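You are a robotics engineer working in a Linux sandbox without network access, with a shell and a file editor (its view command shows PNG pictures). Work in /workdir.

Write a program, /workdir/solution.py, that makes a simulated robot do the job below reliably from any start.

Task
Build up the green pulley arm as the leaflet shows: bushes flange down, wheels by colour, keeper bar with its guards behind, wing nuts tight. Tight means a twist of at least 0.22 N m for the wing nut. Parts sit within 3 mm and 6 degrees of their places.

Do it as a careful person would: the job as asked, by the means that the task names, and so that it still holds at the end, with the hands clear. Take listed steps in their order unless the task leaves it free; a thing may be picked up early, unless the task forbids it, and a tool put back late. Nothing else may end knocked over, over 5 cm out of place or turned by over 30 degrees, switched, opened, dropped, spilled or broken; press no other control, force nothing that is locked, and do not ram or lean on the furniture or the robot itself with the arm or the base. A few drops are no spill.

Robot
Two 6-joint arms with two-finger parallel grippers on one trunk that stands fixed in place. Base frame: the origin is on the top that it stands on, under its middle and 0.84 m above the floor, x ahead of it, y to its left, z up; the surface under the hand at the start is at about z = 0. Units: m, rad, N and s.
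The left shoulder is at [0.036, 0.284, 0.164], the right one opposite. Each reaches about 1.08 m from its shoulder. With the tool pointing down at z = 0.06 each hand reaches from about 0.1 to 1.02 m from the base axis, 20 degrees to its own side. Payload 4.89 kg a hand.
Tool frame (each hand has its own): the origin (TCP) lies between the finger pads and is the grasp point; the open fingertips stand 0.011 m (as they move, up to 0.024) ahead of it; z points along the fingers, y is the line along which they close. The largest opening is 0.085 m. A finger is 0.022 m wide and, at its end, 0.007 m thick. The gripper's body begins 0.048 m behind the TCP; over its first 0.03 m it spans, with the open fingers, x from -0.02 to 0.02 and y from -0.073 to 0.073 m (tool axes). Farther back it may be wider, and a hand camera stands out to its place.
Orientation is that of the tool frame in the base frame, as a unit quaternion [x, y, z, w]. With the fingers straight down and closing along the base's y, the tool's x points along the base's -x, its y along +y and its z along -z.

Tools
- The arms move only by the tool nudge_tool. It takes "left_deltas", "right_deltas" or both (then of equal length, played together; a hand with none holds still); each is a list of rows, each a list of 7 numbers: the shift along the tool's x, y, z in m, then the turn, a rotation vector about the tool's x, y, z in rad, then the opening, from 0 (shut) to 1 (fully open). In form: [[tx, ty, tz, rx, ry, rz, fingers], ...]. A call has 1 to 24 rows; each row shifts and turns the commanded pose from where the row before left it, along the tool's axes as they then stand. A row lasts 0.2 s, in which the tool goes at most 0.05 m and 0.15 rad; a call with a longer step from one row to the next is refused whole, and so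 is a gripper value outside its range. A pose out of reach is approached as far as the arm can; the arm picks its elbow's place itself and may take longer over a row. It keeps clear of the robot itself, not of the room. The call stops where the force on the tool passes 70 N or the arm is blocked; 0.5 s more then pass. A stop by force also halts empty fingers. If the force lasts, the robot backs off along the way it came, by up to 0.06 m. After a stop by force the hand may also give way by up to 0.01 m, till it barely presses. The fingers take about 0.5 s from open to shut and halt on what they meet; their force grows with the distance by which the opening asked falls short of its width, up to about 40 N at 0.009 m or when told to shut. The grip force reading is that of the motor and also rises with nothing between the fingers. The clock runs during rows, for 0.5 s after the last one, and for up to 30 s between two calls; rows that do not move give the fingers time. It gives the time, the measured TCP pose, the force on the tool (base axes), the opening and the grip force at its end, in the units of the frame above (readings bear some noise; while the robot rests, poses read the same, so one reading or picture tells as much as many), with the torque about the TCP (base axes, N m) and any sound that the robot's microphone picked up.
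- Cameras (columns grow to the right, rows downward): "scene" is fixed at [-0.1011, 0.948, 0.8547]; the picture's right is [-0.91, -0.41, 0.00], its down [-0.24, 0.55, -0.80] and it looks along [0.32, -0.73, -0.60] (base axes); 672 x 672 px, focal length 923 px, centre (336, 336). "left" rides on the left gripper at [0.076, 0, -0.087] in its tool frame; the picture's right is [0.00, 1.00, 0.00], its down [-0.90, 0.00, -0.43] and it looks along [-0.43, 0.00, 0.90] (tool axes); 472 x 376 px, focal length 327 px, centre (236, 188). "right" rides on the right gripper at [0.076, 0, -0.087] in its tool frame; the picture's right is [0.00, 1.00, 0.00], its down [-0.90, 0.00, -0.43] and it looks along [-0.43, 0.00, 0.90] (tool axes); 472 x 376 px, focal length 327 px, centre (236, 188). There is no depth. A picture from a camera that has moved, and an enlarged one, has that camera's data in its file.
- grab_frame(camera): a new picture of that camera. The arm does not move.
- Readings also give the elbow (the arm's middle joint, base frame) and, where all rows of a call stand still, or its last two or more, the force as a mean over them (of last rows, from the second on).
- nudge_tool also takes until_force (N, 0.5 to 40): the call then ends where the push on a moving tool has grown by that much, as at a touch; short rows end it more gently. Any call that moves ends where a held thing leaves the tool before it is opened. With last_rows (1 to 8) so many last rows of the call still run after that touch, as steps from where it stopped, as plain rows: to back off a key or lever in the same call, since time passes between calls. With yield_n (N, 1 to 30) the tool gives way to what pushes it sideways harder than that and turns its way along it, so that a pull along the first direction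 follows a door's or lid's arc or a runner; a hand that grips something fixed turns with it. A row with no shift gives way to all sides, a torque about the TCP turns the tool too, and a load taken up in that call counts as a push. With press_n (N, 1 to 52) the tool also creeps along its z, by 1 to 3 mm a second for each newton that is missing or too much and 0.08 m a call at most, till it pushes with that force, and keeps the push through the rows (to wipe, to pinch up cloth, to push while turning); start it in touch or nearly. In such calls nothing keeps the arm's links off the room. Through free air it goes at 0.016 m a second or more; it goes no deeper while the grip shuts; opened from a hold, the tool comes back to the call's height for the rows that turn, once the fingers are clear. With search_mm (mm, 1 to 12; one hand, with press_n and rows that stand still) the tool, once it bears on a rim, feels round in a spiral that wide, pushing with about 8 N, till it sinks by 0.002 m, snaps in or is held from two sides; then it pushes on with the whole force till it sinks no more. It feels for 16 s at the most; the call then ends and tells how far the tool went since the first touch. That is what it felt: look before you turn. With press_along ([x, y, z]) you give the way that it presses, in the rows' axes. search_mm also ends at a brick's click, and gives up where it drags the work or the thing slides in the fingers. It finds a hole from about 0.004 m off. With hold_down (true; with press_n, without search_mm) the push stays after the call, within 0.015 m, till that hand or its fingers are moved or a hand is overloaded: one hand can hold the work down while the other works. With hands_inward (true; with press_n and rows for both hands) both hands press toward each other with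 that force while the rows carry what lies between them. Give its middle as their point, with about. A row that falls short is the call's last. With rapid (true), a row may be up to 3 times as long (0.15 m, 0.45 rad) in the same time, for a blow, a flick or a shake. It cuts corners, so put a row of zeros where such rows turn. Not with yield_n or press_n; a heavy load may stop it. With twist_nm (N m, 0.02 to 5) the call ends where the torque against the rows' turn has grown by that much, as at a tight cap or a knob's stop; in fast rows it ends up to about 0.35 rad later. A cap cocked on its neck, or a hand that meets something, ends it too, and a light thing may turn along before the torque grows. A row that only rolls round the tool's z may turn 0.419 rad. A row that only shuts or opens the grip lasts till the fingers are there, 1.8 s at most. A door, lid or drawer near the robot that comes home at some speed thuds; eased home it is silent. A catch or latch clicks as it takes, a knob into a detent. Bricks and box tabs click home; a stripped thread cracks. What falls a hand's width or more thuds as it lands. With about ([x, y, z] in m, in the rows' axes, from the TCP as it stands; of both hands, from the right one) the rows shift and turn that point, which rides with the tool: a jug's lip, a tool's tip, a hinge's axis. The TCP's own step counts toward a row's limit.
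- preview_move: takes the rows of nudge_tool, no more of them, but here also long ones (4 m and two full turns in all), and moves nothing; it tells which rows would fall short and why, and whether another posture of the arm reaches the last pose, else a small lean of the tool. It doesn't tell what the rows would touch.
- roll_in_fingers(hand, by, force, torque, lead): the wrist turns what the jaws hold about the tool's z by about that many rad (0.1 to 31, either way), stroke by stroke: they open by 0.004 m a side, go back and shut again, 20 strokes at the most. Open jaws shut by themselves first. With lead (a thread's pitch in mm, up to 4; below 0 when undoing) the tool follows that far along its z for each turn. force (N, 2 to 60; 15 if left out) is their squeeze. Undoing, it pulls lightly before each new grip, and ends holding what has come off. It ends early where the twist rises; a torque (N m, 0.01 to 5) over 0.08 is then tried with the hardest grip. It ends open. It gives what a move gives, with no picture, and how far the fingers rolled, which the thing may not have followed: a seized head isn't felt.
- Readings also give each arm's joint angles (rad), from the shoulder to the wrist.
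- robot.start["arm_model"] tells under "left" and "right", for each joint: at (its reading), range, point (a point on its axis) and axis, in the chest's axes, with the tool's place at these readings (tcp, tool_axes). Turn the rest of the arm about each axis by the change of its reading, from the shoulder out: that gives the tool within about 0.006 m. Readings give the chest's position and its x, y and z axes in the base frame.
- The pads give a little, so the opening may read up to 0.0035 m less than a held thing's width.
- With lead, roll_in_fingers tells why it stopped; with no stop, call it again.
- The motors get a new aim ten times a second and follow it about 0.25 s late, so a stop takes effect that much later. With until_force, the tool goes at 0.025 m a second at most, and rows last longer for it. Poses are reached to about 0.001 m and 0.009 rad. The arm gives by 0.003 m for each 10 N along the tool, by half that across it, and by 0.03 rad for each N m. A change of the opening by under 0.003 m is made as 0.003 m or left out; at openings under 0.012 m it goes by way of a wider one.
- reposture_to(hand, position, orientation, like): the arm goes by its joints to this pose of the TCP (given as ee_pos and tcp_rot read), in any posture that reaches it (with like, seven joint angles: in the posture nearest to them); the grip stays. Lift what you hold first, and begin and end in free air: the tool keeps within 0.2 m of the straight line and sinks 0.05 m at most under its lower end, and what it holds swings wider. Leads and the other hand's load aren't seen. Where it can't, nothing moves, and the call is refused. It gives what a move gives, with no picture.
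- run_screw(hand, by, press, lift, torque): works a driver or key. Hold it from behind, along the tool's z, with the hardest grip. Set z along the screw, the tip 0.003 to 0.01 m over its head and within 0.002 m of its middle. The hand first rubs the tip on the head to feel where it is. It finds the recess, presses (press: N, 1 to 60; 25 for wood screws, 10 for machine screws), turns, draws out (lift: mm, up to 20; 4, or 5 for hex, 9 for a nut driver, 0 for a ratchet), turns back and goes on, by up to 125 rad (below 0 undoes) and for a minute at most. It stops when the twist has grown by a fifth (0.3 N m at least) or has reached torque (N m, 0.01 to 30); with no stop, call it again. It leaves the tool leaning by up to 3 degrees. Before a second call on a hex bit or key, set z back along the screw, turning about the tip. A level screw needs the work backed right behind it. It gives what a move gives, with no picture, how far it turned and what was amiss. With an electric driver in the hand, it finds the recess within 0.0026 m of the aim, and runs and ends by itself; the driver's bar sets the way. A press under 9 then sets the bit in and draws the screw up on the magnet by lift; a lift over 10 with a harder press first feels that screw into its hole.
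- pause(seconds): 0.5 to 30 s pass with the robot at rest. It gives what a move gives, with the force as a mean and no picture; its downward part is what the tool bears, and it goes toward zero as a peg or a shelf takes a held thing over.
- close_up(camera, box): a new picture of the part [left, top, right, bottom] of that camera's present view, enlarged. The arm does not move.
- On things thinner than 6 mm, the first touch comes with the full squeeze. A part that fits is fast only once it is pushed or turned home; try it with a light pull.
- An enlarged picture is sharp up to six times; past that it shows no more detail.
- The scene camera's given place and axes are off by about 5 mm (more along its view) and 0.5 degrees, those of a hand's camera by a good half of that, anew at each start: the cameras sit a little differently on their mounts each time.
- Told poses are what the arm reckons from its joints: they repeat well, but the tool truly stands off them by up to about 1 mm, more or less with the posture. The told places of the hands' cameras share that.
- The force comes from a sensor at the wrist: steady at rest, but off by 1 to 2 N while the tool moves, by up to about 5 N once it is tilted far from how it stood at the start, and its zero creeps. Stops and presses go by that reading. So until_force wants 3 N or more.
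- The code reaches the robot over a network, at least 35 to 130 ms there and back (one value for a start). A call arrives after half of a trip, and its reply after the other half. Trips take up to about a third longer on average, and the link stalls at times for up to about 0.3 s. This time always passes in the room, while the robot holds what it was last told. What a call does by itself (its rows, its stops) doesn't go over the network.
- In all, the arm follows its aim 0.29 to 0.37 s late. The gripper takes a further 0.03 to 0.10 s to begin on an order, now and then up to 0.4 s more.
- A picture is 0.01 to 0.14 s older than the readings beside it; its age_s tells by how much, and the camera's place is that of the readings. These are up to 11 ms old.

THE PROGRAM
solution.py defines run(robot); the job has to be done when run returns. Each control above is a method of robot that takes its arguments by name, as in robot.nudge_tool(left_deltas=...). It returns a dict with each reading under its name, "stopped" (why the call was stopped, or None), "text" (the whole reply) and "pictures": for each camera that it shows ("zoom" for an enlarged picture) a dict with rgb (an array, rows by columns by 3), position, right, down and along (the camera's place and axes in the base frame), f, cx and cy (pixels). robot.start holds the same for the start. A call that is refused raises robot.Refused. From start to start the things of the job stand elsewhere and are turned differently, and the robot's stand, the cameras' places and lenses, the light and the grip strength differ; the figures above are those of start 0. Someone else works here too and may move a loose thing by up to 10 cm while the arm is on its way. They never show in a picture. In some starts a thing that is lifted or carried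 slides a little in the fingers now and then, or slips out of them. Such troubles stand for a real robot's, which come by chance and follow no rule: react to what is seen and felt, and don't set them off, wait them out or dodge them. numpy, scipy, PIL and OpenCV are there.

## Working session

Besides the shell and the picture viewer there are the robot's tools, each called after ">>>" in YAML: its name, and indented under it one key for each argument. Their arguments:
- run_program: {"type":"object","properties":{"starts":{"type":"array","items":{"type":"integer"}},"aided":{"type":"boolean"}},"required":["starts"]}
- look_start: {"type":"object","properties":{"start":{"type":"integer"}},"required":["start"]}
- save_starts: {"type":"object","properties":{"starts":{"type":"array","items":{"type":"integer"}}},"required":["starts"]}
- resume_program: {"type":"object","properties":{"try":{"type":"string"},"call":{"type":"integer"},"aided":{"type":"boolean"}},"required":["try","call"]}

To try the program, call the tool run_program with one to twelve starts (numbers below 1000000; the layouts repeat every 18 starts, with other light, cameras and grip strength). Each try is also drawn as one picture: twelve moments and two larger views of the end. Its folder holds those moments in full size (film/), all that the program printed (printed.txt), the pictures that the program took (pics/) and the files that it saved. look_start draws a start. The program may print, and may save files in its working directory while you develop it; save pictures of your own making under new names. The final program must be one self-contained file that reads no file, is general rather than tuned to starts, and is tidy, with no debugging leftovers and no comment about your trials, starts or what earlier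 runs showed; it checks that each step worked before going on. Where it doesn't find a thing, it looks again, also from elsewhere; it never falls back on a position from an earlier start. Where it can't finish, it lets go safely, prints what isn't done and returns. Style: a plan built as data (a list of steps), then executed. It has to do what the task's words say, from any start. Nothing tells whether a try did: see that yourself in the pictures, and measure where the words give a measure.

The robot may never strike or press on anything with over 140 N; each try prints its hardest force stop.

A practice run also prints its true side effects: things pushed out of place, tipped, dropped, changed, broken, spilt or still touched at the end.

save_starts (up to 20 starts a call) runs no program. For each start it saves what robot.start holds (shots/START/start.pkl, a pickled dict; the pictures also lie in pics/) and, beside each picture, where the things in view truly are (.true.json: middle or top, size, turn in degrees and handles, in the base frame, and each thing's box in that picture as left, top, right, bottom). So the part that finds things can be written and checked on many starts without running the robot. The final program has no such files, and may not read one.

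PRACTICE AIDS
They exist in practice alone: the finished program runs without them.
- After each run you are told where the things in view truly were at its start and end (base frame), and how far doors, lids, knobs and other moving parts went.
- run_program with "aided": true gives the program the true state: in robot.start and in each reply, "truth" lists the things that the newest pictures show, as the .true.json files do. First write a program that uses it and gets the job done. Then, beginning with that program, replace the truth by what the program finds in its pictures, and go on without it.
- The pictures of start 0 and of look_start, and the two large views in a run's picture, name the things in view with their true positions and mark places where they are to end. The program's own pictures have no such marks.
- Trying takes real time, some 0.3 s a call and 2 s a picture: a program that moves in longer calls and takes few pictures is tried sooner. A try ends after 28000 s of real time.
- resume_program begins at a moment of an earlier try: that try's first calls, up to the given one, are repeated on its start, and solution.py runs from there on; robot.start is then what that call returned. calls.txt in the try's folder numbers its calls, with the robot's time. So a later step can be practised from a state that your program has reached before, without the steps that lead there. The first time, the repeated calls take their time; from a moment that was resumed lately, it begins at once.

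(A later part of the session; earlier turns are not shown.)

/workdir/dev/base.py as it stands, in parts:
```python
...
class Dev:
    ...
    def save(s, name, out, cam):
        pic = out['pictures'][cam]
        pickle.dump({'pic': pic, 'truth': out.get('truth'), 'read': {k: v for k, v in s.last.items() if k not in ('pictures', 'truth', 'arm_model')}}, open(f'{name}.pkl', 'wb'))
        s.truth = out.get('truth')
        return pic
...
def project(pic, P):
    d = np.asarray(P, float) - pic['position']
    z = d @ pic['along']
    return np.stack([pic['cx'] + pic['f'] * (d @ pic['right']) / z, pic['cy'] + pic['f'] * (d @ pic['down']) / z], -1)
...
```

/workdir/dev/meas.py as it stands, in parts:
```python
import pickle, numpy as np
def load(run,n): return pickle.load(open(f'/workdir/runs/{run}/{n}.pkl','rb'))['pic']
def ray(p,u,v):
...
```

View /workdir/view/b.png

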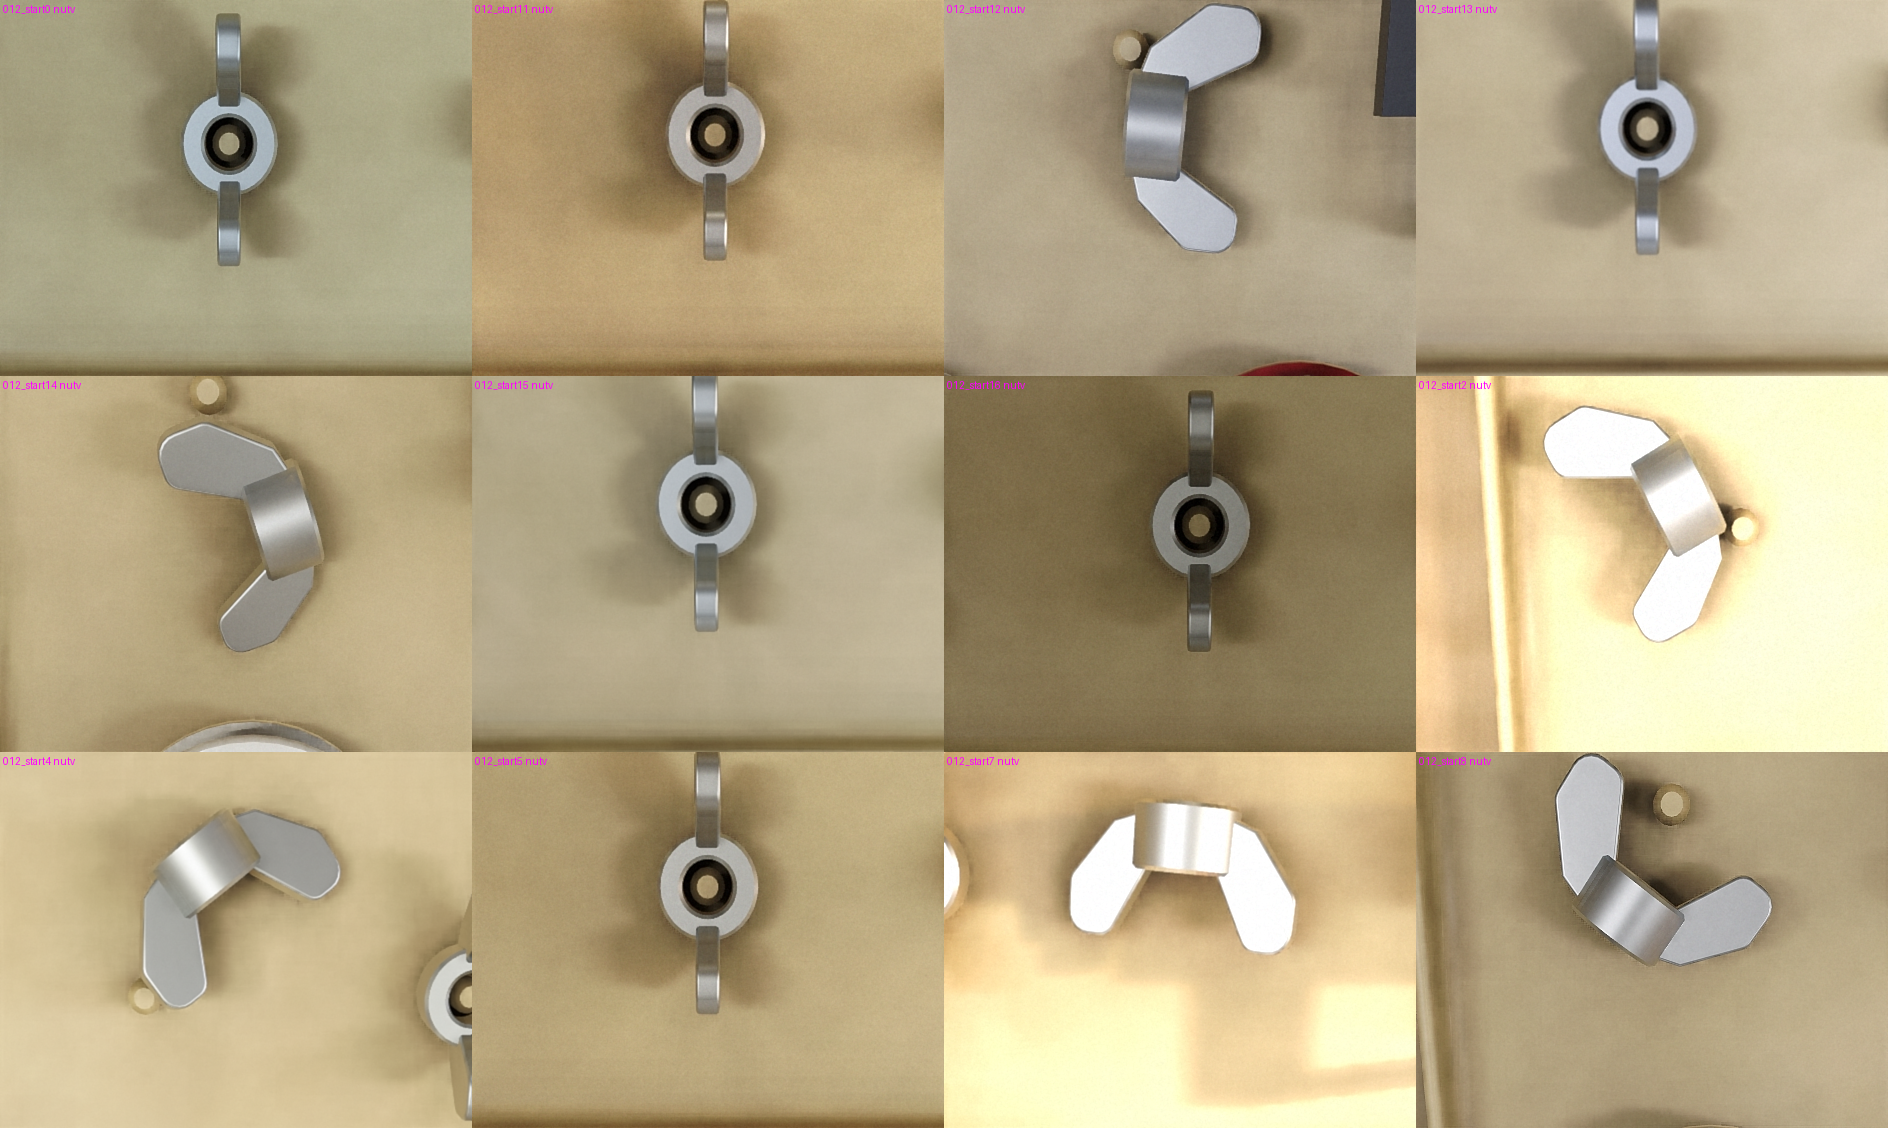

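View /workdir/view/a.png

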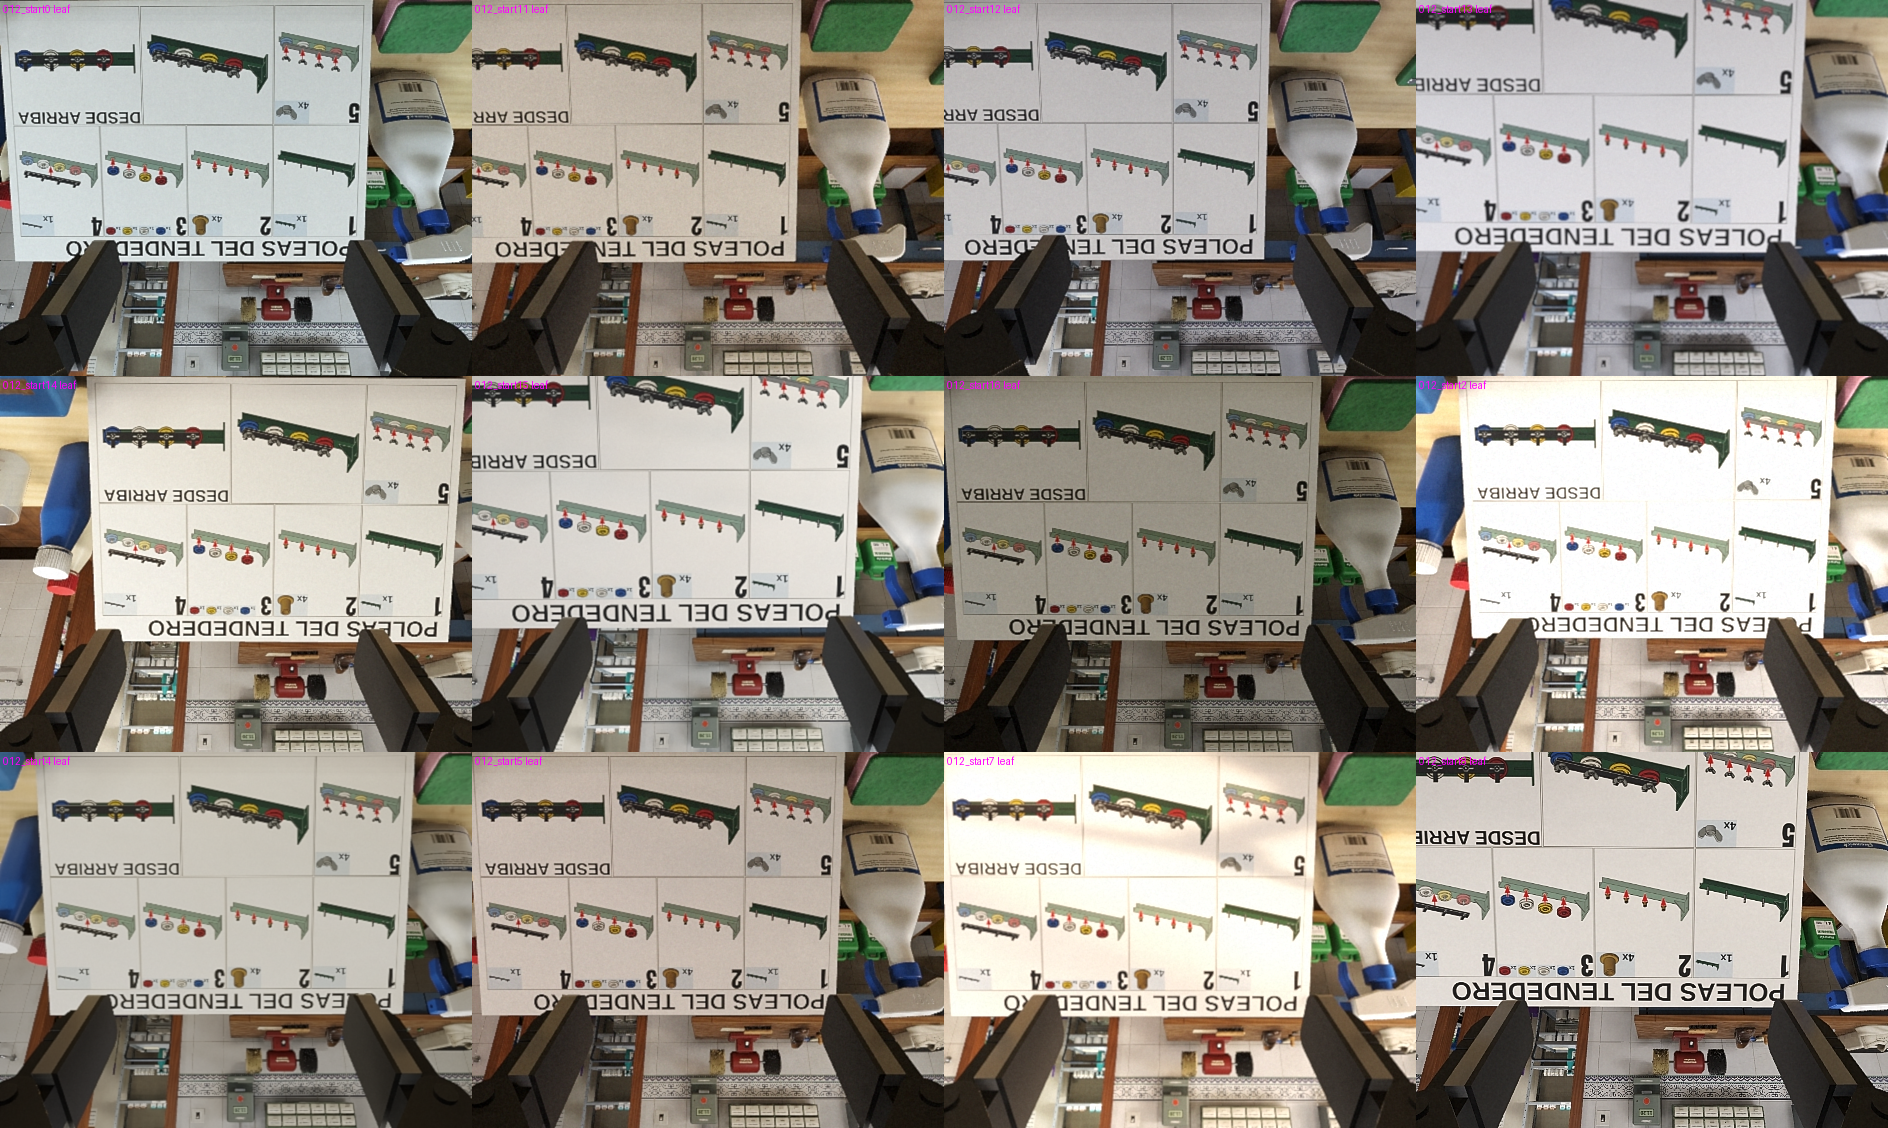

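```bash
cd /workdir; python3 - <<'E'
import pickle
for s in (4,12,14):
    d=pickle.load(open(f'runs/012_start{s}/nutv.pkl','rb'))
    for t in d['truth']:
        if 'wing' in t['name'] and t['tilt']>20: print(t)
d=pickle.load(open(f'runs/012_start4/survey.pkl','rb'))
for t in d['truth']: print({k:v for k,v in t.items() if k not in('box',)}) if any(n in t['name'] for n in ('green pul','keeper','tray','red','leaflet')) else print(t['name'],t.get('centre'))
E
cat dev/e10.py | head -80
```

```text
{'name': 'wing nut', 'centre': [0.331, -0.167, 0.012], 'size': [0.039, 0.017, 0.021], 'yaw': 126.0, 'tilt': 90, 'foot_top_z': [-0.002, 0.026]}
{'name': 'wing nut', 'centre': [0.361, -0.213, 0.013], 'size': [0.039, 0.017, 0.021], 'yaw': 174.0, 'tilt': 90, 'foot_top_z': [0.004, 0.021]}
{'name': 'wing nut', 'centre': [0.369, -0.124, 0.012], 'size': [0.039, 0.017, 0.021], 'yaw': 19.0, 'tilt': 90, 'foot_top_z': [-0.002, 0.026]}
{'name': 'green pulley arm', 'centre': [0.232, 0.056, 0.043], 'size': [0.365, 0.084, 0.085], 'yaw': -90.0, 'tilt': 0, 'foot_top_z': [0.0, 0.085]}
brass bush [0.348, 0.29, 0.015]
{'name': 'red pulley wheel', 'centre': [0.43, -0.091, 0.012], 'size': [0.056, 0.056, 0.016], 'yaw': -90.0, 'tilt': 0, 'foot_top_z': [0.004, 0.02]}
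brass bush [0.348, 0.24, 0.015]
yellow pulley wheel [0.43, 0.283, 0.012]
brass bush [0.433, 0.14, 0.015]
white pulley wheel [0.43, -0.173, 0.012]
brass bush [0.433, 0.085, 0.015]
blue pulley wheel [0.43, 0.201, 0.012]
{'name': 'black keeper bar', 'centre': [0.356, 0.055, 0.018], 'size': [0.276, 0.048, 0.022], 'yaw': -90.0, 'tilt': 0, 'foot_top_z': [0.007, 0.029]}
wing nut [0.433, 0.025, 0.015]
wing nut [0.433, -0.033, 0.015]
wing nut [0.348, -0.123, 0.015]
wing nut [0.331, -0.167, 0.012]
bag sealer arm [0.48, -0.407, 0.159]
bag sealer [0.415, -0.435, 0.05]
def run(robot):
    d = Dev(robot); h = 'left'
    def tr(tag):
        d.grab('t', h)
        print('   TRUTH', tag, [(t['name'][:6], t['centre'], t['yaw'], t['tilt']) for t in d.truth if 'yaw' in t and t['centre'][0] < .28 and t['name'][:5] in ('green', 'wing ', 'black')])
    def extra(o): print('   ', o['text'].split('chest axes')[1].split('\n')[1:])
    p, R = d.pose(h)
    yaw = math.atan2(-R[1, 0], -R[0, 0]); R0 = rz(yaw + np.pi) @ DOWN
    d.jaw(h, 0.6, 2)
    d.go(h, [0.232, 0.063, 0.082], rz(yaw) @ DOWN)
    o = d.call('nudge_tool', left_deltas=[[0, 0, 0, 0, 0, -np.pi / 8, 0.6]] * 8); d.cmd[h] = (d.cmd[h][0], R0); d.show('back', h)
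    for k in range(5):
        d.jaw(h, 0.0, 1)
        o = d.call('nudge_tool', left_deltas=[[0, 0, 0, 0, 0, np.pi / 16, 0]] * 16, twist_nm=0.12)
        d.cmd[h] = (d.cmd[h][0], R0 @ rz(np.pi))
        d.show(f'turn {k}', h); extra(o)
        if o['stopped']: break
        o = d.call('nudge_tool', left_deltas=[[0, 0, 0, 0, 0, 0, 0.6]] * 2 + [[0, 0, 0, 0, 0, -np.pi / 8, 0.6]] * 8)
        d.cmd[h] = (d.cmd[h][0], R0); d.show('back', h)
    tr('snug')
    for k in range(16):
        o = d.call('nudge_tool', left_deltas=[[0, 0, 0, 0, 0, 0.025, 0]] * 2 + [[0, 0, 0, 0, 0, 0, 0]] * 2)
        d.show(f'creep {k}', h); extra(o)
        if k % 3 == 2: tr(k)
        if abs(o['left_torque'][2]) > 0.7: break
    tr('end')
```

```bash
cd /workdir; mkdir -p src; cat > src/a_geom.py <<'E'
"""Builds up the green pulley arm: bushes, wheels, keeper bar and wing nuts.

The left hand does the work and finds everything with its own camera, by fitting
wire models of the parts to the edges in its pictures. Units: m, rad, N.
"""
import math
from dataclasses import dataclass

import cv2
import numpy as np
from scipy.optimize import least_squares
from scipy.spatial import ConvexHull
from scipy.spatial.transform import Rotation

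# ---------------------------------------------------------------- geometry

MM = 0.001
UP = np.array([0.0, 0.0, 1.0])
DOWN = np.diag([-1.0, 1.0, -1.0])  # fingers straight down, closing along the base's y


def turn(vector):
    return Rotation.from_rotvec(vector).as_matrix()


def turn_vector(matrix):
    return Rotation.from_matrix(matrix).as_rotvec()


def rx(angle):
    return turn([angle, 0, 0])


def ry(angle):
    return turn([0, angle, 0])


def rz(angle):
    return turn([0, 0, angle])


def unit(vectors):
    return vectors / (np.linalg.norm(vectors, axis=-1, keepdims=True) + 1e-12)


def wrap(angle, period=2 * math.pi):
    return (angle + period / 2) % period - period / 2


def heading(vector):
    return math.atan2(vector[1], vector[0])


def level_gap(a, b):
    return float(np.linalg.norm(np.asarray(a)[:2] - np.asarray(b)[:2]))


def at_height(point, z):
    return np.array([point[0], point[1], z])


@dataclass
class Pose:
    p: np.ndarray
    R: np.ndarray

    def __matmul__(self, other):
        return Pose(self.p + self.R @ other.p, self.R @ other.R)

    def inverse(self):
        return Pose(-self.R.T @ self.p, self.R.T)

    def place(self, points):
        return np.asarray(points, float) @ self.R.T + self.p

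    def shifted(self, shift):
        return Pose(self.p + shift, self.R)

    @property
    def tilt(self):
        return math.acos(np.clip(self.R[2, 2], -1, 1))

E
cat > src/b_models.py <<'E'

# ---------------------------------------------------------------- wire models

def circle(radius, z, x=0.0, count=24):
    angles = np.arange(count) * 2 * math.pi / count
    return np.column_stack([x + radius * np.cos(angles), radius * np.sin(angles), np.full(count, z)])


def lathe(*profile, x=0.0):
    """The corners of a convex turned body, from (radius, z) pairs."""
    return np.vstack([circle(radius, z, x) for radius, z in profile])


def block(xs, ys, zs):
    return np.array([(x, y, z) for x in xs for y in ys for z in zs], float)


def face_planes(corners):
    return np.unique(ConvexHull(corners).equations.round(7), axis=0)


def hidden(points, eye, solids):
    """Which points have one of the convex solids between them and the eye."""
    ways = unit(eye - points)
    blocked = np.zeros(len(points), bool)
    for planes in solids:
        depth = points @ planes[:, :3].T + planes[:, 3] + 0.1 * MM
        rate = ways @ planes[:, :3].T
        reach = -depth / np.where(np.abs(rate) < 1e-9, 1e-9, rate)
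        enter = np.where(rate < 0, reach, 0).max(axis=1)
        leave = np.where(rate >= 0, reach, np.inf).min(axis=1)
        blocked |= leave > np.maximum(enter, 0)
    return blocked


class Model:
    """A part as convex solids and ring marks (given in mm), and the edges that it shows to an eye."""

    def __init__(self, solids, rings=(), spacing=1.0):
        self.corners = np.vstack(solids) * MM
        self.solids = [face_planes(corners * MM) for corners in solids]
        rows = []
        for corners in solids:
            hull = ConvexHull(corners)
            for face, neighbours in enumerate(hull.neighbors):
                for k, other in enumerate(neighbours):
                    left, right = hull.equations[[face, other], :3]
                    a, b = corners[np.delete(hull.simplices[face], k)]
                    if other < face or left @ right > 0.999:
                        continue
                    count = max(1, round(np.linalg.norm(b - a) / spacing))
                    for share in (np.arange(count) + 0.5) / count:
                        point = a + share * (b - a)
                        rows.append((point, point, unit(b - a), left, right, left @ right < 0.8))
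        for radius, z, face_z, x in rings:
            normal = UP if face_z > 0 else -UP
            for point in circle(radius, z, x, max(16, round(2 * math.pi * radius / spacing))):
                way = unit(np.array([-point[1], point[0] - x, 0]))
                rows.append((point, at_height(point, face_z), way, normal, normal, True))
        points, probes, self.ways, self.left, self.right, self.sharp = map(np.array, zip(*rows))
        self.points, self.probes = points * MM, probes * MM

    def edges(self, pose, eye, screens=()):
        """Points and directions (base frame) of the edges seen from the eye, past the screens."""
        local_eye = pose.inverse().place(eye)
        sight = local_eye - self.points
        left, right = (sight * self.left).sum(1) > 0, (sight * self.right).sum(1) > 0
        shown = np.flatnonzero((left != right) | (left & self.sharp))
        shown = shown[~hidden(self.probes[shown], local_eye, self.solids)]
        points, ways = pose.place(self.points[shown]), self.ways[shown] @ pose.R.T
        free = ~hidden(points, eye, screens)
        return points[free], ways[free]


def wing(side):
    outline = [(6.7, 10), (6.7, 1.5), (8, 1.5), (12, 2.5), (19.4, 11.5), (19.4, 18), (16, 20.7), (11.8, 19.5)]
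    return np.array([(side * r, y, z) for r, z in outline for y in (-1.95, 1.95)])


STATIONS = (-120, -40, 40, 120)  # mm along the row of studs, from the wall plate to the free end
STUD_TOP = 62 * MM
BEAM_TOP = 24 * MM

BUSH = Model([lathe((11, 0), (11, 3)), lathe((6.8, 3), (6.8, 21.4), (6.25, 22))],
             [(4.9, 22, 22, 0), (4.3, 21.4, 22, 0), (4.9, 0, 0, 0)])
WHEEL = Model([lathe((28, 0), (28, 2)), lathe((28, 14), (28, 16))],
              [(r, z, 16, 0) for r, z in ((22.7, 16), (21, 14.5), (13.3, 14.5), (11.7, 16), (8.2, 16), (7, 14.8))],
              spacing=2.5)
NUT = Model([lathe((8.45, 0), (8.45, 10)), wing(1), wing(-1)], [(4.9, 10, 10, 0), (4.9, 0, 0, 0)])
BAR = Model([block((-138, 138), (-13, 13), (0, 8))]
            + [block((x - 6, x + 6), (12, 35), (0, 8)) for x in STATIONS]
            + [block((x - 6, x + 6), (31, 35), (-14, 1)) for x in STATIONS],
            [(4.7, 8, 8, x) for x in STATIONS], spacing=3)
STUD = Model([lathe((4, -10), (4, -1), (2.95, 0))], spacing=0.8)
ARM = Model([block((-210, 150), (-20, 20), (0, 24)), block((-215, -210), (-42, 42), (0, 85))]
            + [lathe((4, 24), (4, 62), x=x) for x in STATIONS], spacing=4)

E
cat > src/c_view.py <<'E'

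# ---------------------------------------------------------------- pictures and model fitting

def sample(image, uv):
    """The image's values at the pixel places uv (rows x columns x 2); zero outside."""
    uv = (uv - 0.5).astype(np.float32)
    parts = [cv2.remap(image, uv[i:i + 30000], None, cv2.INTER_LINEAR) for i in range(0, len(uv), 30000)]
    return np.concatenate(parts)


class View:
    """A picture, its camera (x right, y down, z along the view) and its field of edges."""

    def __init__(self, picture, correction):
        axes = np.column_stack([picture["right"], picture["down"], picture["along"]])
        self.told = Pose(np.array(picture["position"], float), axes)
        self.camera = self.told @ correction
        self.rgb = np.asarray(picture["rgb"], np.float32)
        self.f = float(picture["f"])
        self.centre = np.array([picture["cx"], picture["cy"]], float)
        self.size = np.array(self.rgb.shape[1::-1])
        smooth = cv2.GaussianBlur(np.log(self.rgb + 40), (0, 0), 1.0)
        gx, gy = (cv2.Sobel(smooth, cv2.CV_32F, *order) / 8 for order in ((1, 0), (0, 1)))
        xx, yy, xy = (gx * gx).sum(2), (gy * gy).sum(2), (gx * gy).sum(2)
        self.tensor = np.dstack([xx - yy, 2 * xy, xx + yy])
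        self.faint = 6 * float(np.median(xx + yy)) + 0.008 ** 2

    def project(self, points):
        local = (np.asarray(points) - self.camera.p) @ self.camera.R
        return self.centre + self.f * local[..., :2] / np.maximum(local[..., 2:], 1e-3)

    def scale(self, point):
        """Pixels for each metre at a point."""
        return self.f / max((point - self.camera.p) @ self.camera.R[:, 2], 1e-3)

    def shows(self, points, margin=0):
        uv = self.project(points)
        return np.all((uv >= margin) & (uv <= self.size - margin), axis=-1)

    def on_level(self, uv, z):
        """Where the rays through the pixels meet the level plane at height z."""
        uv = np.asarray(uv, float)
        rays = np.concatenate([(uv - self.centre) / self.f, np.ones_like(uv[..., :1])], -1) @ self.camera.R.T
        return self.camera.p + rays * (z - self.camera.p[2]) / rays[..., 2:]

    def normals(self, points, ways):
        along = unit(self.project(points + ways * 1e-4) - self.project(points))
        return np.column_stack([-along[:, 1], along[:, 0]])

    def edge_field(self, blur):
        """Edge direction as a double angle, of length 1 on a clear edge, spread over blur pixels."""
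        field = self.tensor[..., :2] / (self.tensor[..., 2:] + 4 * self.faint)
        return cv2.GaussianBlur(field, (0, 0), blur)

    def edge_offsets(self, uv, normals, reach):
        """How far along its normal the best edge within reach lies from each place, and how clear it is."""
        offsets = np.arange(-math.ceil(reach) - 1, math.ceil(reach) + 2, dtype=float)
        values = sample(self.tensor, uv[:, None] + normals[:, None] * offsets[:, None])
        across = (values[..., :2] * double_angle(normals)[:, None]).sum(2)
        strength = np.sqrt(np.maximum(across + values[..., 2], 0) / 2)
        before, middle, after = strength[:, :-2], strength[:, 1:-1], strength[:, 2:]
        clear = np.maximum(across / (values[..., 2] + self.faint), 0)[:, 1:-1] ** 2
        clear = clear * ((middle >= before) & (middle > after))
        place = offsets[1:-1] + np.clip(0.5 * (before - after) / (before - 2 * middle + after - 1e-9), -0.5, 0.5)
        best = np.argmax(clear * np.sqrt(middle) * np.exp(-1.5 * (place / reach) ** 2), axis=1)
        rows = np.arange(len(uv))
        return place[rows, best], clear[rows, best]


def double_angle(normals):
    return np.column_stack([normals[:, 0] ** 2 - normals[:, 1] ** 2, 2 * normals[:, 0] * normals[:, 1]])


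def level_grid(radius, step):
    line = np.arange(-math.ceil(radius / step), math.ceil(radius / step) + 1) * step
    shifts = np.array([(x, y, 0.0) for x in line for y in line])
    return shifts[np.linalg.norm(shifts, axis=1) <= radius + step / 2]


def search(view, model, poses, shifts, blur, screens=(), keep=3):
    """The best few of the poses, each under the one of the shifts that lays most of its edges on the picture's."""
    field = view.edge_field(max(0.8, blur * view.scale(poses[0].p)))
    found = []
    for pose in poses:
        points, ways = model.edges(pose, view.camera.p, screens)
        if len(points) < 8:
            continue
        some = np.linspace(0, len(points) - 1, min(len(points), 140)).astype(int)
        directions = double_angle(view.normals(points[some], ways[some]))
        values = sample(field, view.project(points[some] + shifts[:, None]))
        scores = np.einsum("spk,pk->s", values, directions) / len(some)
        found.append((scores.max(), pose.shifted(shifts[scores.argmax()])))
    return [pose for _, pose in sorted(found, key=lambda pair: -pair[0])[:keep]]


@dataclass
class Fit:
    pose: Pose
    score: float  # the share of the model's edges that the picture bears out


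def refine(views, model, start, freedom, screens=(), reach=1.5 * MM):
    """Pulls a pose onto the pictures' edges. freedom: how far it may shift along and turn about the base axes."""
    freedom = np.asarray(freedom, float)
    pose, moved, score = start, np.zeros(6), 0.0
    for share in (1, 0.8, 0.6, 0.45, 0.3, 0.2, 0.2, 0.2):
        rows, misses, weights, votes = [], [], [], []
        for view in views:
            points, ways = model.edges(pose, view.camera.p, screens)
            inside = view.shows(points, 3)
            points, ways = points[inside], ways[inside]
            if len(points) < 8:
                continue
            scale = view.scale(points.mean(0))
            span = max(1.5, share * reach * scale)
            uv, normals = view.project(points), view.normals(points, ways)
            offsets, clear = view.edge_offsets(uv, normals, span)
            slopes = np.column_stack([((view.project(points + 1e-5 * axis) - uv) * normals).sum(1) / 1e-5
                                      for axis in np.eye(3)])
            rows.append(np.hstack([slopes, np.cross(points - pose.p, slopes)]) / span)
            misses.append(offsets / span)
            weights.append(clear / (1 + (2 * offsets / span) ** 2))
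            votes.append(np.minimum(1, 1.5 * clear) * (np.abs(offsets) < span))
        if not rows:
            return Fit(start, 0.0)
        slopes, miss, weight = np.vstack(rows) * freedom, np.concatenate(misses), np.concatenate(weights)
        step = np.linalg.solve(slopes.T @ (slopes * weight[:, None]) + np.eye(6), slopes.T @ (weight * miss) - moved)
        moved += step
        pose = Pose(start.p + (moved * freedom)[:3], turn((moved * freedom)[3:]) @ start.R)
        score = float(np.concatenate(votes).mean())
    return Fit(pose, score)


def fit(view, model, poses, shifts, freedom, blur=0.5 * MM, screens=(), keep=3):
    fits = [refine([view], model, pose, freedom, screens, 3 * blur)
            for pose in search(view, model, poses, shifts, blur, screens, keep)]
    return max(fits, key=lambda found: found.score, default=Fit(poses[0], 0.0))

E
cat > dev/t.py <<'E'
import sys, pickle, glob, time
for _f in sorted(glob.glob('/workdir/src/[a-z]_*.py')): exec(compile(open(_f).read(), _f, 'exec'))
from PIL import Image, ImageDraw
np.set_printoptions(suppress=True, linewidth=200, precision=3)
I0 = Pose(np.zeros(3), np.eye(3))
S12 = [0,2,4,5,7,8,11,12,13,14,15,16]
def L(run, n): return pickle.load(open(f'/workdir/runs/{run}/{n}.pkl', 'rb'))
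def tru(d, name): return [t for t in d['truth'] if name in t['name']]
def draw(view, items=(), text='', k=1, screens=()):
    im = Image.fromarray(view.rgb.astype(np.uint8)); im = im.resize((im.width*k, im.height*k), Image.BICUBIC); D = ImageDraw.Draw(im)
    for model, pose in items:
        for u, v in view.project(model.edges(pose, view.camera.p, screens)[0]) * k:
            D.rectangle([u-.5, v-.5, u+.5, v+.5], fill=(255, 0, 255))
    D.text((3, 3), text, fill=(0, 255, 255), stroke_width=1, stroke_fill=(0,0,0)); return im
def sheet(ims, cols, name='a', scale=1):
    ims = [im.resize((int(im.width*scale), int(im.height*scale)), Image.LANCZOS) if scale != 1 else im for im in ims]
    w, h = max(i.width for i in ims), max(i.height for i in ims)
    W = Image.new('RGB', (w*cols, h*((len(ims)+cols-1)//cols)))
    for i, im in enumerate(ims): W.paste(im, (i%cols*w, i//cols*h))
    W.save(f'/workdir/view/{name}.png')
E
cat > dev/v1.py <<'E'
exec(open('/workdir/dev/t.py').read())
ims=[]
for s in (0,):
    r=f'012_start{s}'
    for n,model,name,dz in (('cal0',WHEEL,'blue',.008),('cal6',WHEEL,'blue',.008),('bush',BUSH,'bush',.011),('nut0',NUT,'wing',.0105)):
        d=L(r,n); v=View(d['pic'],I0)
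        c=min([np.array(t['centre']) for t in tru(d,name)],key=lambda c:np.linalg.norm(v.project(c)-v.size/2))
        t0=time.time()
        f=fit(v,model,[Pose(c-dz*UP,rz(0))],level_grid(.015,.0008),[.01,.01,.004,0,0,.2])
        print(n,f.score,(f.pose.p-c+dz*UP)*1000,time.time()-t0)
        ims.append(draw(v,[(model,f.pose)],n,2))
sheet(ims,2)
E
python3 dev/v1.py
```

```text
cal0 0.7291053385487836 [ 1.578 -1.584 -3.864] 0.023317575454711914
cal6 0.5251384760155989 [ 2.983 -1.468 -3.413] 0.019072294235229492
bush 0.8576191717125666 [ 1.356 -1.306 -2.525] 0.020088911056518555
nut0 0.6549445293096576 [ 2.228 -1.205 -5.293] 0.017463207244873047
```

View /workdir/view/a.png

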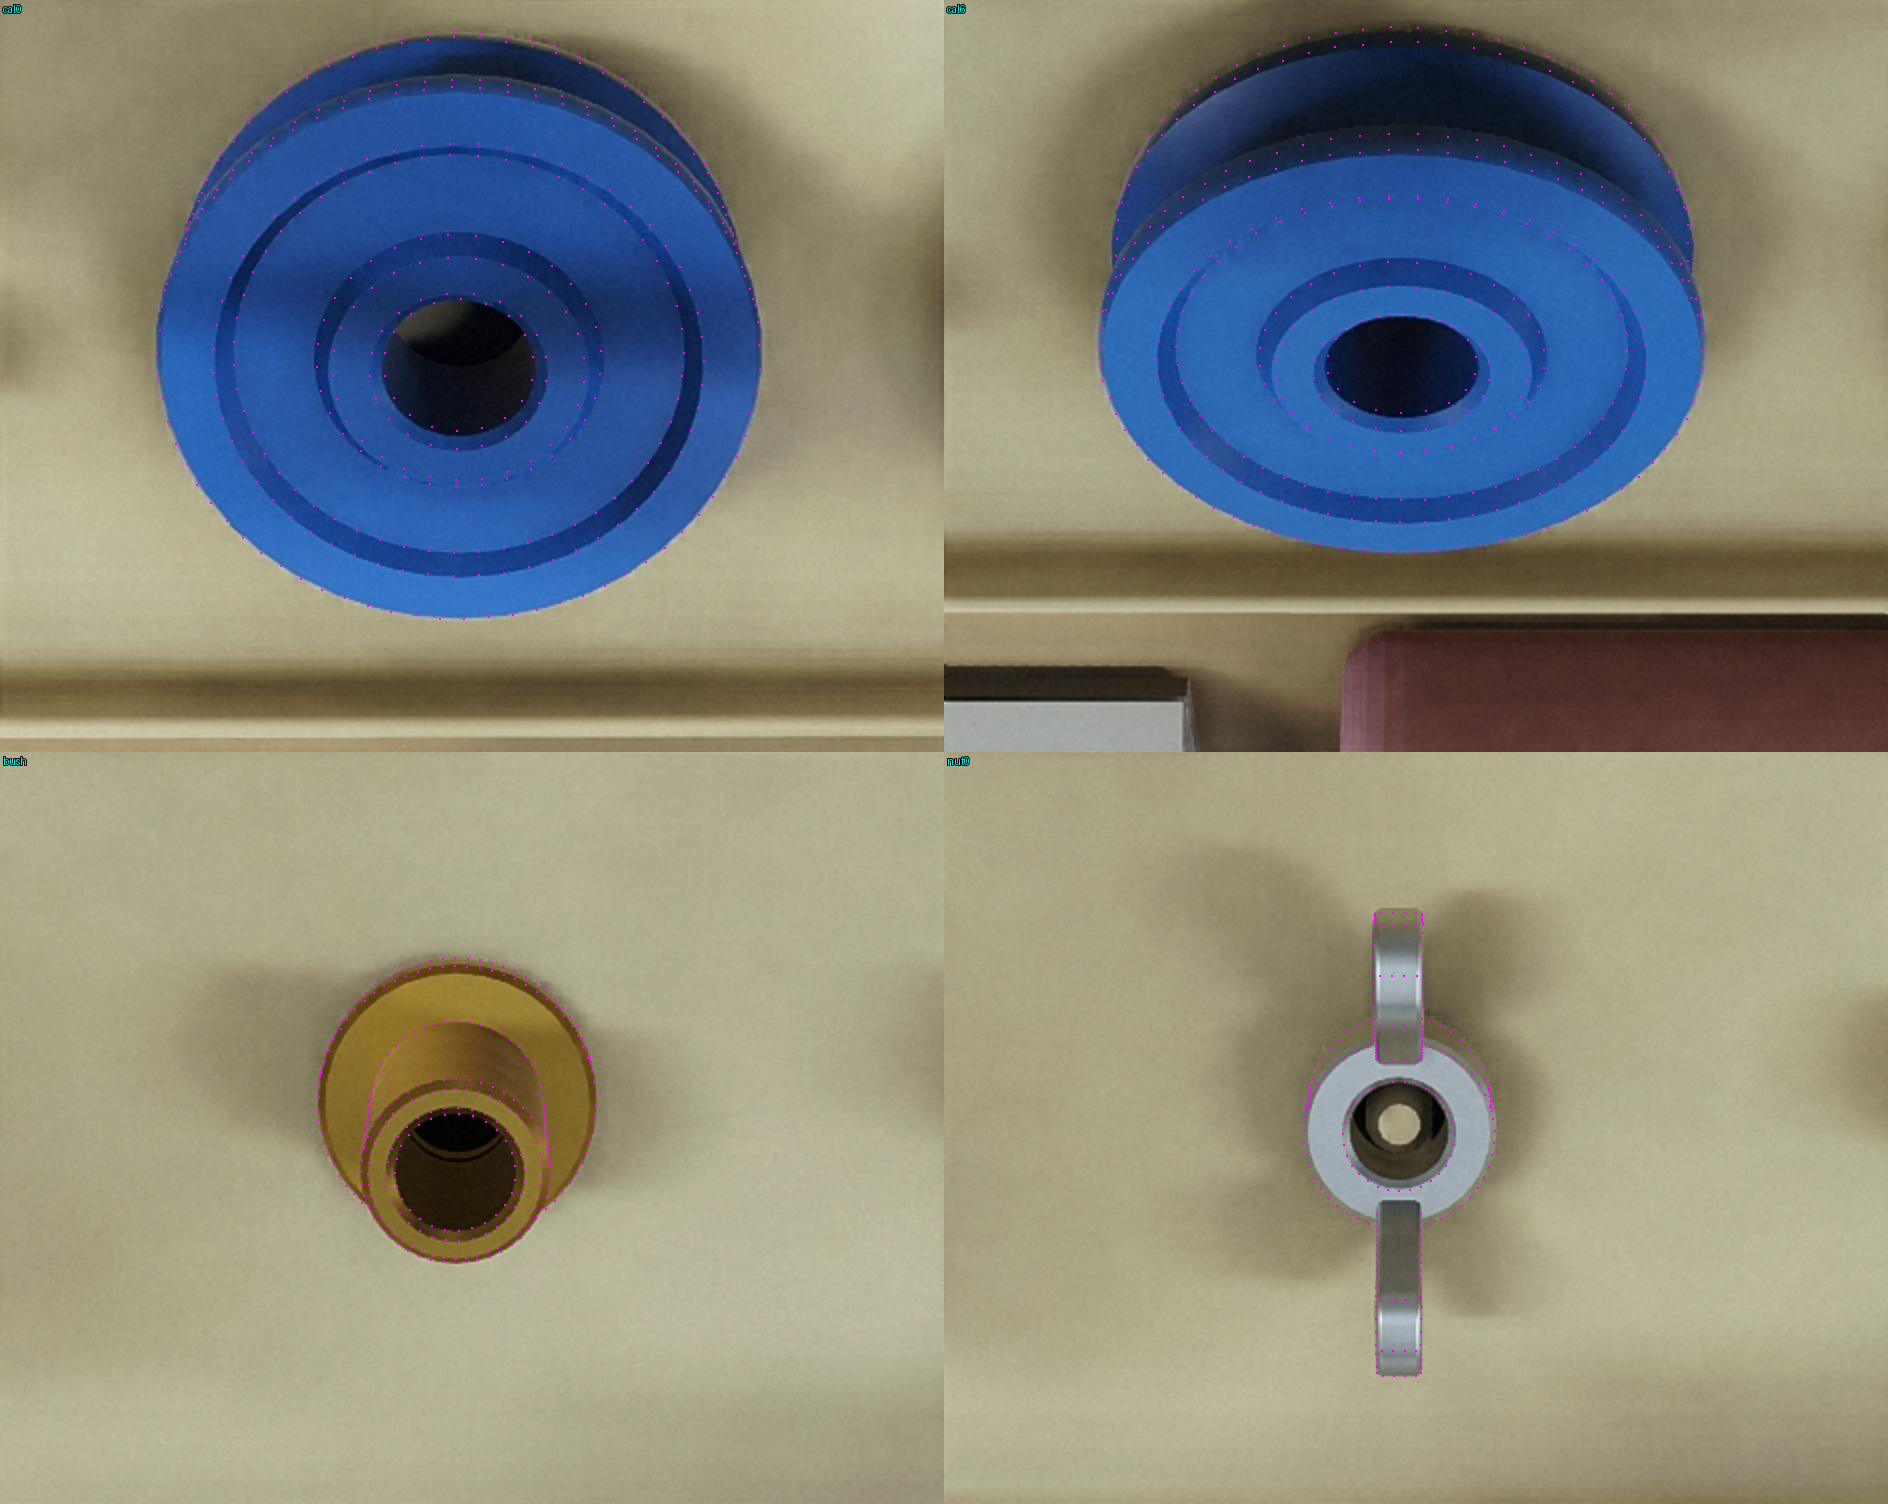

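```bash
cd /workdir; cat > dev/v2.py <<'E'
exec(open('/workdir/dev/t.py').read())
import copy
rings=np.array([(27.4,16),(28,15.2),(22.7,16),(21,14.5),(13.3,14.5),(11.7,16),(8.2,16),(7,14.8)],float)
A=np.linspace(0,2*np.pi,90,endpoint=False); C=np.column_stack([np.cos(A),np.sin(A),0*A]); Wy=np.column_stack([-np.sin(A),np.cos(A),0*A])
data={}
for s in S12:
    r=f'012_start{s}'; vs=[]; cs=[]
    for k in range(7):
        d=L(r,f'cal{k}'); v=View(d['pic'],I0); c=np.array(tru(d,'blue')[0]['centre'])-.008*UP
        f=fit(v,WHEEL,[Pose(c,rz(0))],level_grid(.015,.0008),[.01,.01,.004,0,0,0])
        vs.append(v); cs.append(f.pose.p)
    data[s]=dict(vs=vs,cs=cs,c=c,x=np.r_[np.zeros(7),c])
def proj(v,x,P):
    cam=v.told@Pose(x[:3],turn(x[3:6])); q=(P-cam.p)@cam.R
    return v.centre+v.f*(1+x[6])*q[:,:2]/q[:,2:]
def pts(rings): return (C[None]*rings[:,0,None,None]+UP*rings[:,1,None,None]).reshape(-1,3)*MM
for it in range(5):
    for s,D in data.items():
        D['obs']=[]
        for v,c in zip(D['vs'],D['cs']):
            P=pts(rings); W=np.tile(Wy,(len(rings),1))
            if it==0: uv=v.project(P+c)
            else: uv=proj(v,D['x'],P+D['x'][7:])+D['off'][len(D['obs'])]
            n=v.normals(P+c,W); o,cl=v.edge_offsets(uv,n,2.5 if it<2 else 1.8)
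            cl=cl*v.shows(P+c,4)
            # keep the rim's chamfer only on the camera's side
            side=(np.tile(C,(len(rings),1))@unit(v.camera.p-c))
            cl[90:180]*= side[90:180]>0.05; cl[:90]*= side[:90]>-0.1
            D['obs'].append((uv+n*o[:,None],n,np.sqrt(cl)))
    def res(D,x,rings): return np.concatenate([w*((proj(v,x,pts(rings)+x[7:])-uv)*n).sum(1) for v,(uv,n,w) in zip(D['vs'],D['obs'])])
    for s,D in data.items():
        D['x']=least_squares(lambda x:np.r_[res(D,x,rings),x[6]*(1e5 if len(sys.argv)>1 else 0)],D['x'],loss='soft_l1',f_scale=.7,x_scale=.001).x
        D['off']=[]
        for v,(uv,n,w) in zip(D['vs'],D['obs']):
            e=((uv-proj(v,D['x'],pts(rings)+D['x'][7:]))*n).sum(1)
            D['off'].append(np.linalg.lstsq(n*w[:,None],e*w,rcond=None)[0])
    def full(y):
        R=y.reshape(-1,2); out=[]
        for D in data.values():
            for v,(uv,n,w),off in zip(D['vs'],D['obs'],D['off']): out.append(w*((proj(v,D['x'],pts(R)+D['x'][7:])+off-uv)*n).sum(1))
        return np.r_[np.concatenate(out),1e3*(R[0,1]-16),1e3*(R[1,0]-28)]
    rings=least_squares(full,rings.ravel(),loss='soft_l1',f_scale=.5,max_nfev=6).x.reshape(-1,2)
print(rings)
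for s,D in data.items():
    x=D['x']; print(s,'t',x[:3]*1000,'r',np.degrees(x[3:6]),'f%',round(x[6]*100,2),'w',(x[7:]-D['c'])*1000,'off mm',np.array([np.linalg.norm(o)/v.scale(D['c'])*1000 for o,v in zip(D['off'],D['vs'])]).round(2))
pickle.dump({s:D['x'] for s,D in data.items()},open('/workdir/dev/cal.pkl','wb'))
E
time python3 dev/v2.py; python3 dev/v2.py fix
```

```text
[[27.567 16.316]
 [27.938 14.71 ]
 [22.408 16.034]
 [20.978 14.064]
 [13.462 14.103]
 [12.019 15.969]
 [ 8.122 16.113]
 [ 7.092 15.02 ]]
0 t [ 1.51  -0.092 -1.234] r [ 0.021 -0.039 -0.065] f% -0.4 w [ 0.419 -0.032 -1.184] off mm [0.19 0.06 0.06 0.01 0.05 0.14 0.05]
2 t [ 0.488 -0.739 -1.292] r [-0.166 -0.094 -0.276] f% 0.47 w [ 0.791 -0.343  0.194] off mm [0.03 0.03 0.02 0.   0.01 0.07 0.2 ]
4 t [ 2.546 -0.865  1.457] r [-0.101 -0.144  0.184] f% -0.41 w [ 0.245 -0.535 -0.692] off mm [0.19 0.13 0.14 0.01 0.04 0.18 0.24]
5 t [ 0.542 -0.561  0.783] r [-0.123 -0.     0.261] f% 0.45 w [-0.413  0.517 -0.327] off mm [0.13 0.08 0.05 0.01 0.09 0.1  0.09]
7 t [-1.215  1.027  6.56 ] r [0.272 0.089 0.222] f% -0.5 w [ 1.172 -0.61   0.484] off mm [0.12 0.09 0.09 0.02 0.07 0.17 0.1 ]
8 t [ 0.058 -1.438  4.378] r [0.015 0.206 0.257] f% 0.07 w [ 0.02  -0.151  0.357] off mm [0.12 0.04 0.04 0.02 0.05 0.08 0.18]
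11 t [-1.73   0.072  0.934] r [-0.057 -0.04  -0.071] f% -0.29 w [ 0.743 -0.448 -0.371] off mm [0.08 0.07 0.09 0.02 0.09 0.12 0.1 ]
12 t [-1.974  1.237 -1.715] r [-0.248  0.437 -0.065] f% -0.03 w [-0.218  0.638 -0.836] off mm [0.22 0.06 0.06 0.02 0.05 0.07 0.28]
13 t [ 1.222 -1.03   0.54 ] r [-0.397 -0.092 -0.019] f% -0.15 w [ 0.061 -0.282 -0.031] off mm [0.16 0.05 0.05 0.01 0.05 0.03 0.13]
14 t [-2.024 -4.093  1.015] r [-0.095  0.145 -0.039] f% -0.02 w [0.166 0.885 0.077] off mm [0.08 0.04 0.03 0.   0.   0.05 0.07]
15 t [-0.057  0.962  1.926] r [0.065 0.119 0.145] f% 0.02 w [ 0.028 -0.066 -0.313] off mm [0.16 0.07 0.07 0.01 0.01 0.26 0.08]
16 t [-1.487 -1.125  1.729] r [ 0.47  -0.302 -0.302] f% 0.35 w [-0.452  0.244 -0.741] off mm [0.17 0.03 0.04 0.   0.04 0.05 0.07]
[[27.558 16.308]
 [27.938 14.722]
 [22.407 16.035]
 [20.976 14.065]
 [13.461 14.105]
 [12.019 15.971]
 [ 8.122 16.114]
 [ 7.092 15.022]]
0 t [ 1.515  0.034 -1.871] r [ 0.063 -0.04  -0.067] f% -0.0 w [ 0.416 -0.032 -1.185] off mm [0.19 0.07 0.06 0.01 0.05 0.13 0.05]
2 t [ 0.488 -0.885 -0.528] r [-0.215 -0.094 -0.277] f% 0.0 w [ 0.795 -0.343  0.19 ] off mm [0.04 0.03 0.03 0.01 0.03 0.07 0.2 ]
4 t [ 2.559 -0.731  0.807] r [-0.056 -0.148  0.19 ] f% -0.0 w [ 0.242 -0.535 -0.691] off mm [0.18 0.13 0.14 0.01 0.04 0.18 0.24]
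5 t [ 0.54  -0.702  1.504] r [-0.171  0.     0.261] f% 0.0 w [-0.407  0.518 -0.329] off mm [0.14 0.08 0.05 0.01 0.11 0.1  0.09]
7 t [-1.217  1.179  5.797] r [0.324 0.088 0.223] f% -0.0 w [ 1.168 -0.61   0.48 ] off mm [0.13 0.09 0.09 0.02 0.07 0.17 0.1 ]
8 t [ 0.058 -1.457  4.492] r [0.009 0.206 0.257] f% 0.0 w [ 0.022 -0.151  0.355] off mm [0.12 0.04 0.03 0.02 0.06 0.08 0.18]
11 t [-1.737  0.163  0.483] r [-0.027 -0.038 -0.074] f% -0.0 w [ 0.742 -0.448 -0.371] off mm [0.08 0.06 0.09 0.02 0.09 0.12 0.09]
12 t [-1.975  1.247 -1.761] r [-0.245  0.437 -0.064] f% 0.0 w [-0.218  0.637 -0.837] off mm [0.22 0.06 0.06 0.02 0.05 0.07 0.28]
13 t [ 1.225 -0.985  0.313] r [-0.381 -0.093 -0.018] f% -0.0 w [ 0.06  -0.282 -0.032] off mm [0.16 0.05 0.05 0.01 0.05 0.03 0.13]
14 t [-2.024 -4.084  0.985] r [-0.092  0.145 -0.038] f% 0.0 w [0.167 0.885 0.076] off mm [0.08 0.04 0.03 0.   0.   0.05 0.07]
15 t [-0.057  0.958  1.964] r [0.064 0.119 0.145] f% 0.0 w [ 0.029 -0.066 -0.314] off mm [0.15 0.08 0.07 0.01 0.01 0.26 0.08]
16 t [-1.483 -1.234  2.292] r [ 0.435 -0.305 -0.302] f% 0.0 w [-0.448  0.245 -0.741] off mm [0.18 0.04 0.04 0.   0.05 0.05 0.08]
real	0m8.725s
user	0m13.147s
sys	0m0.627s
```

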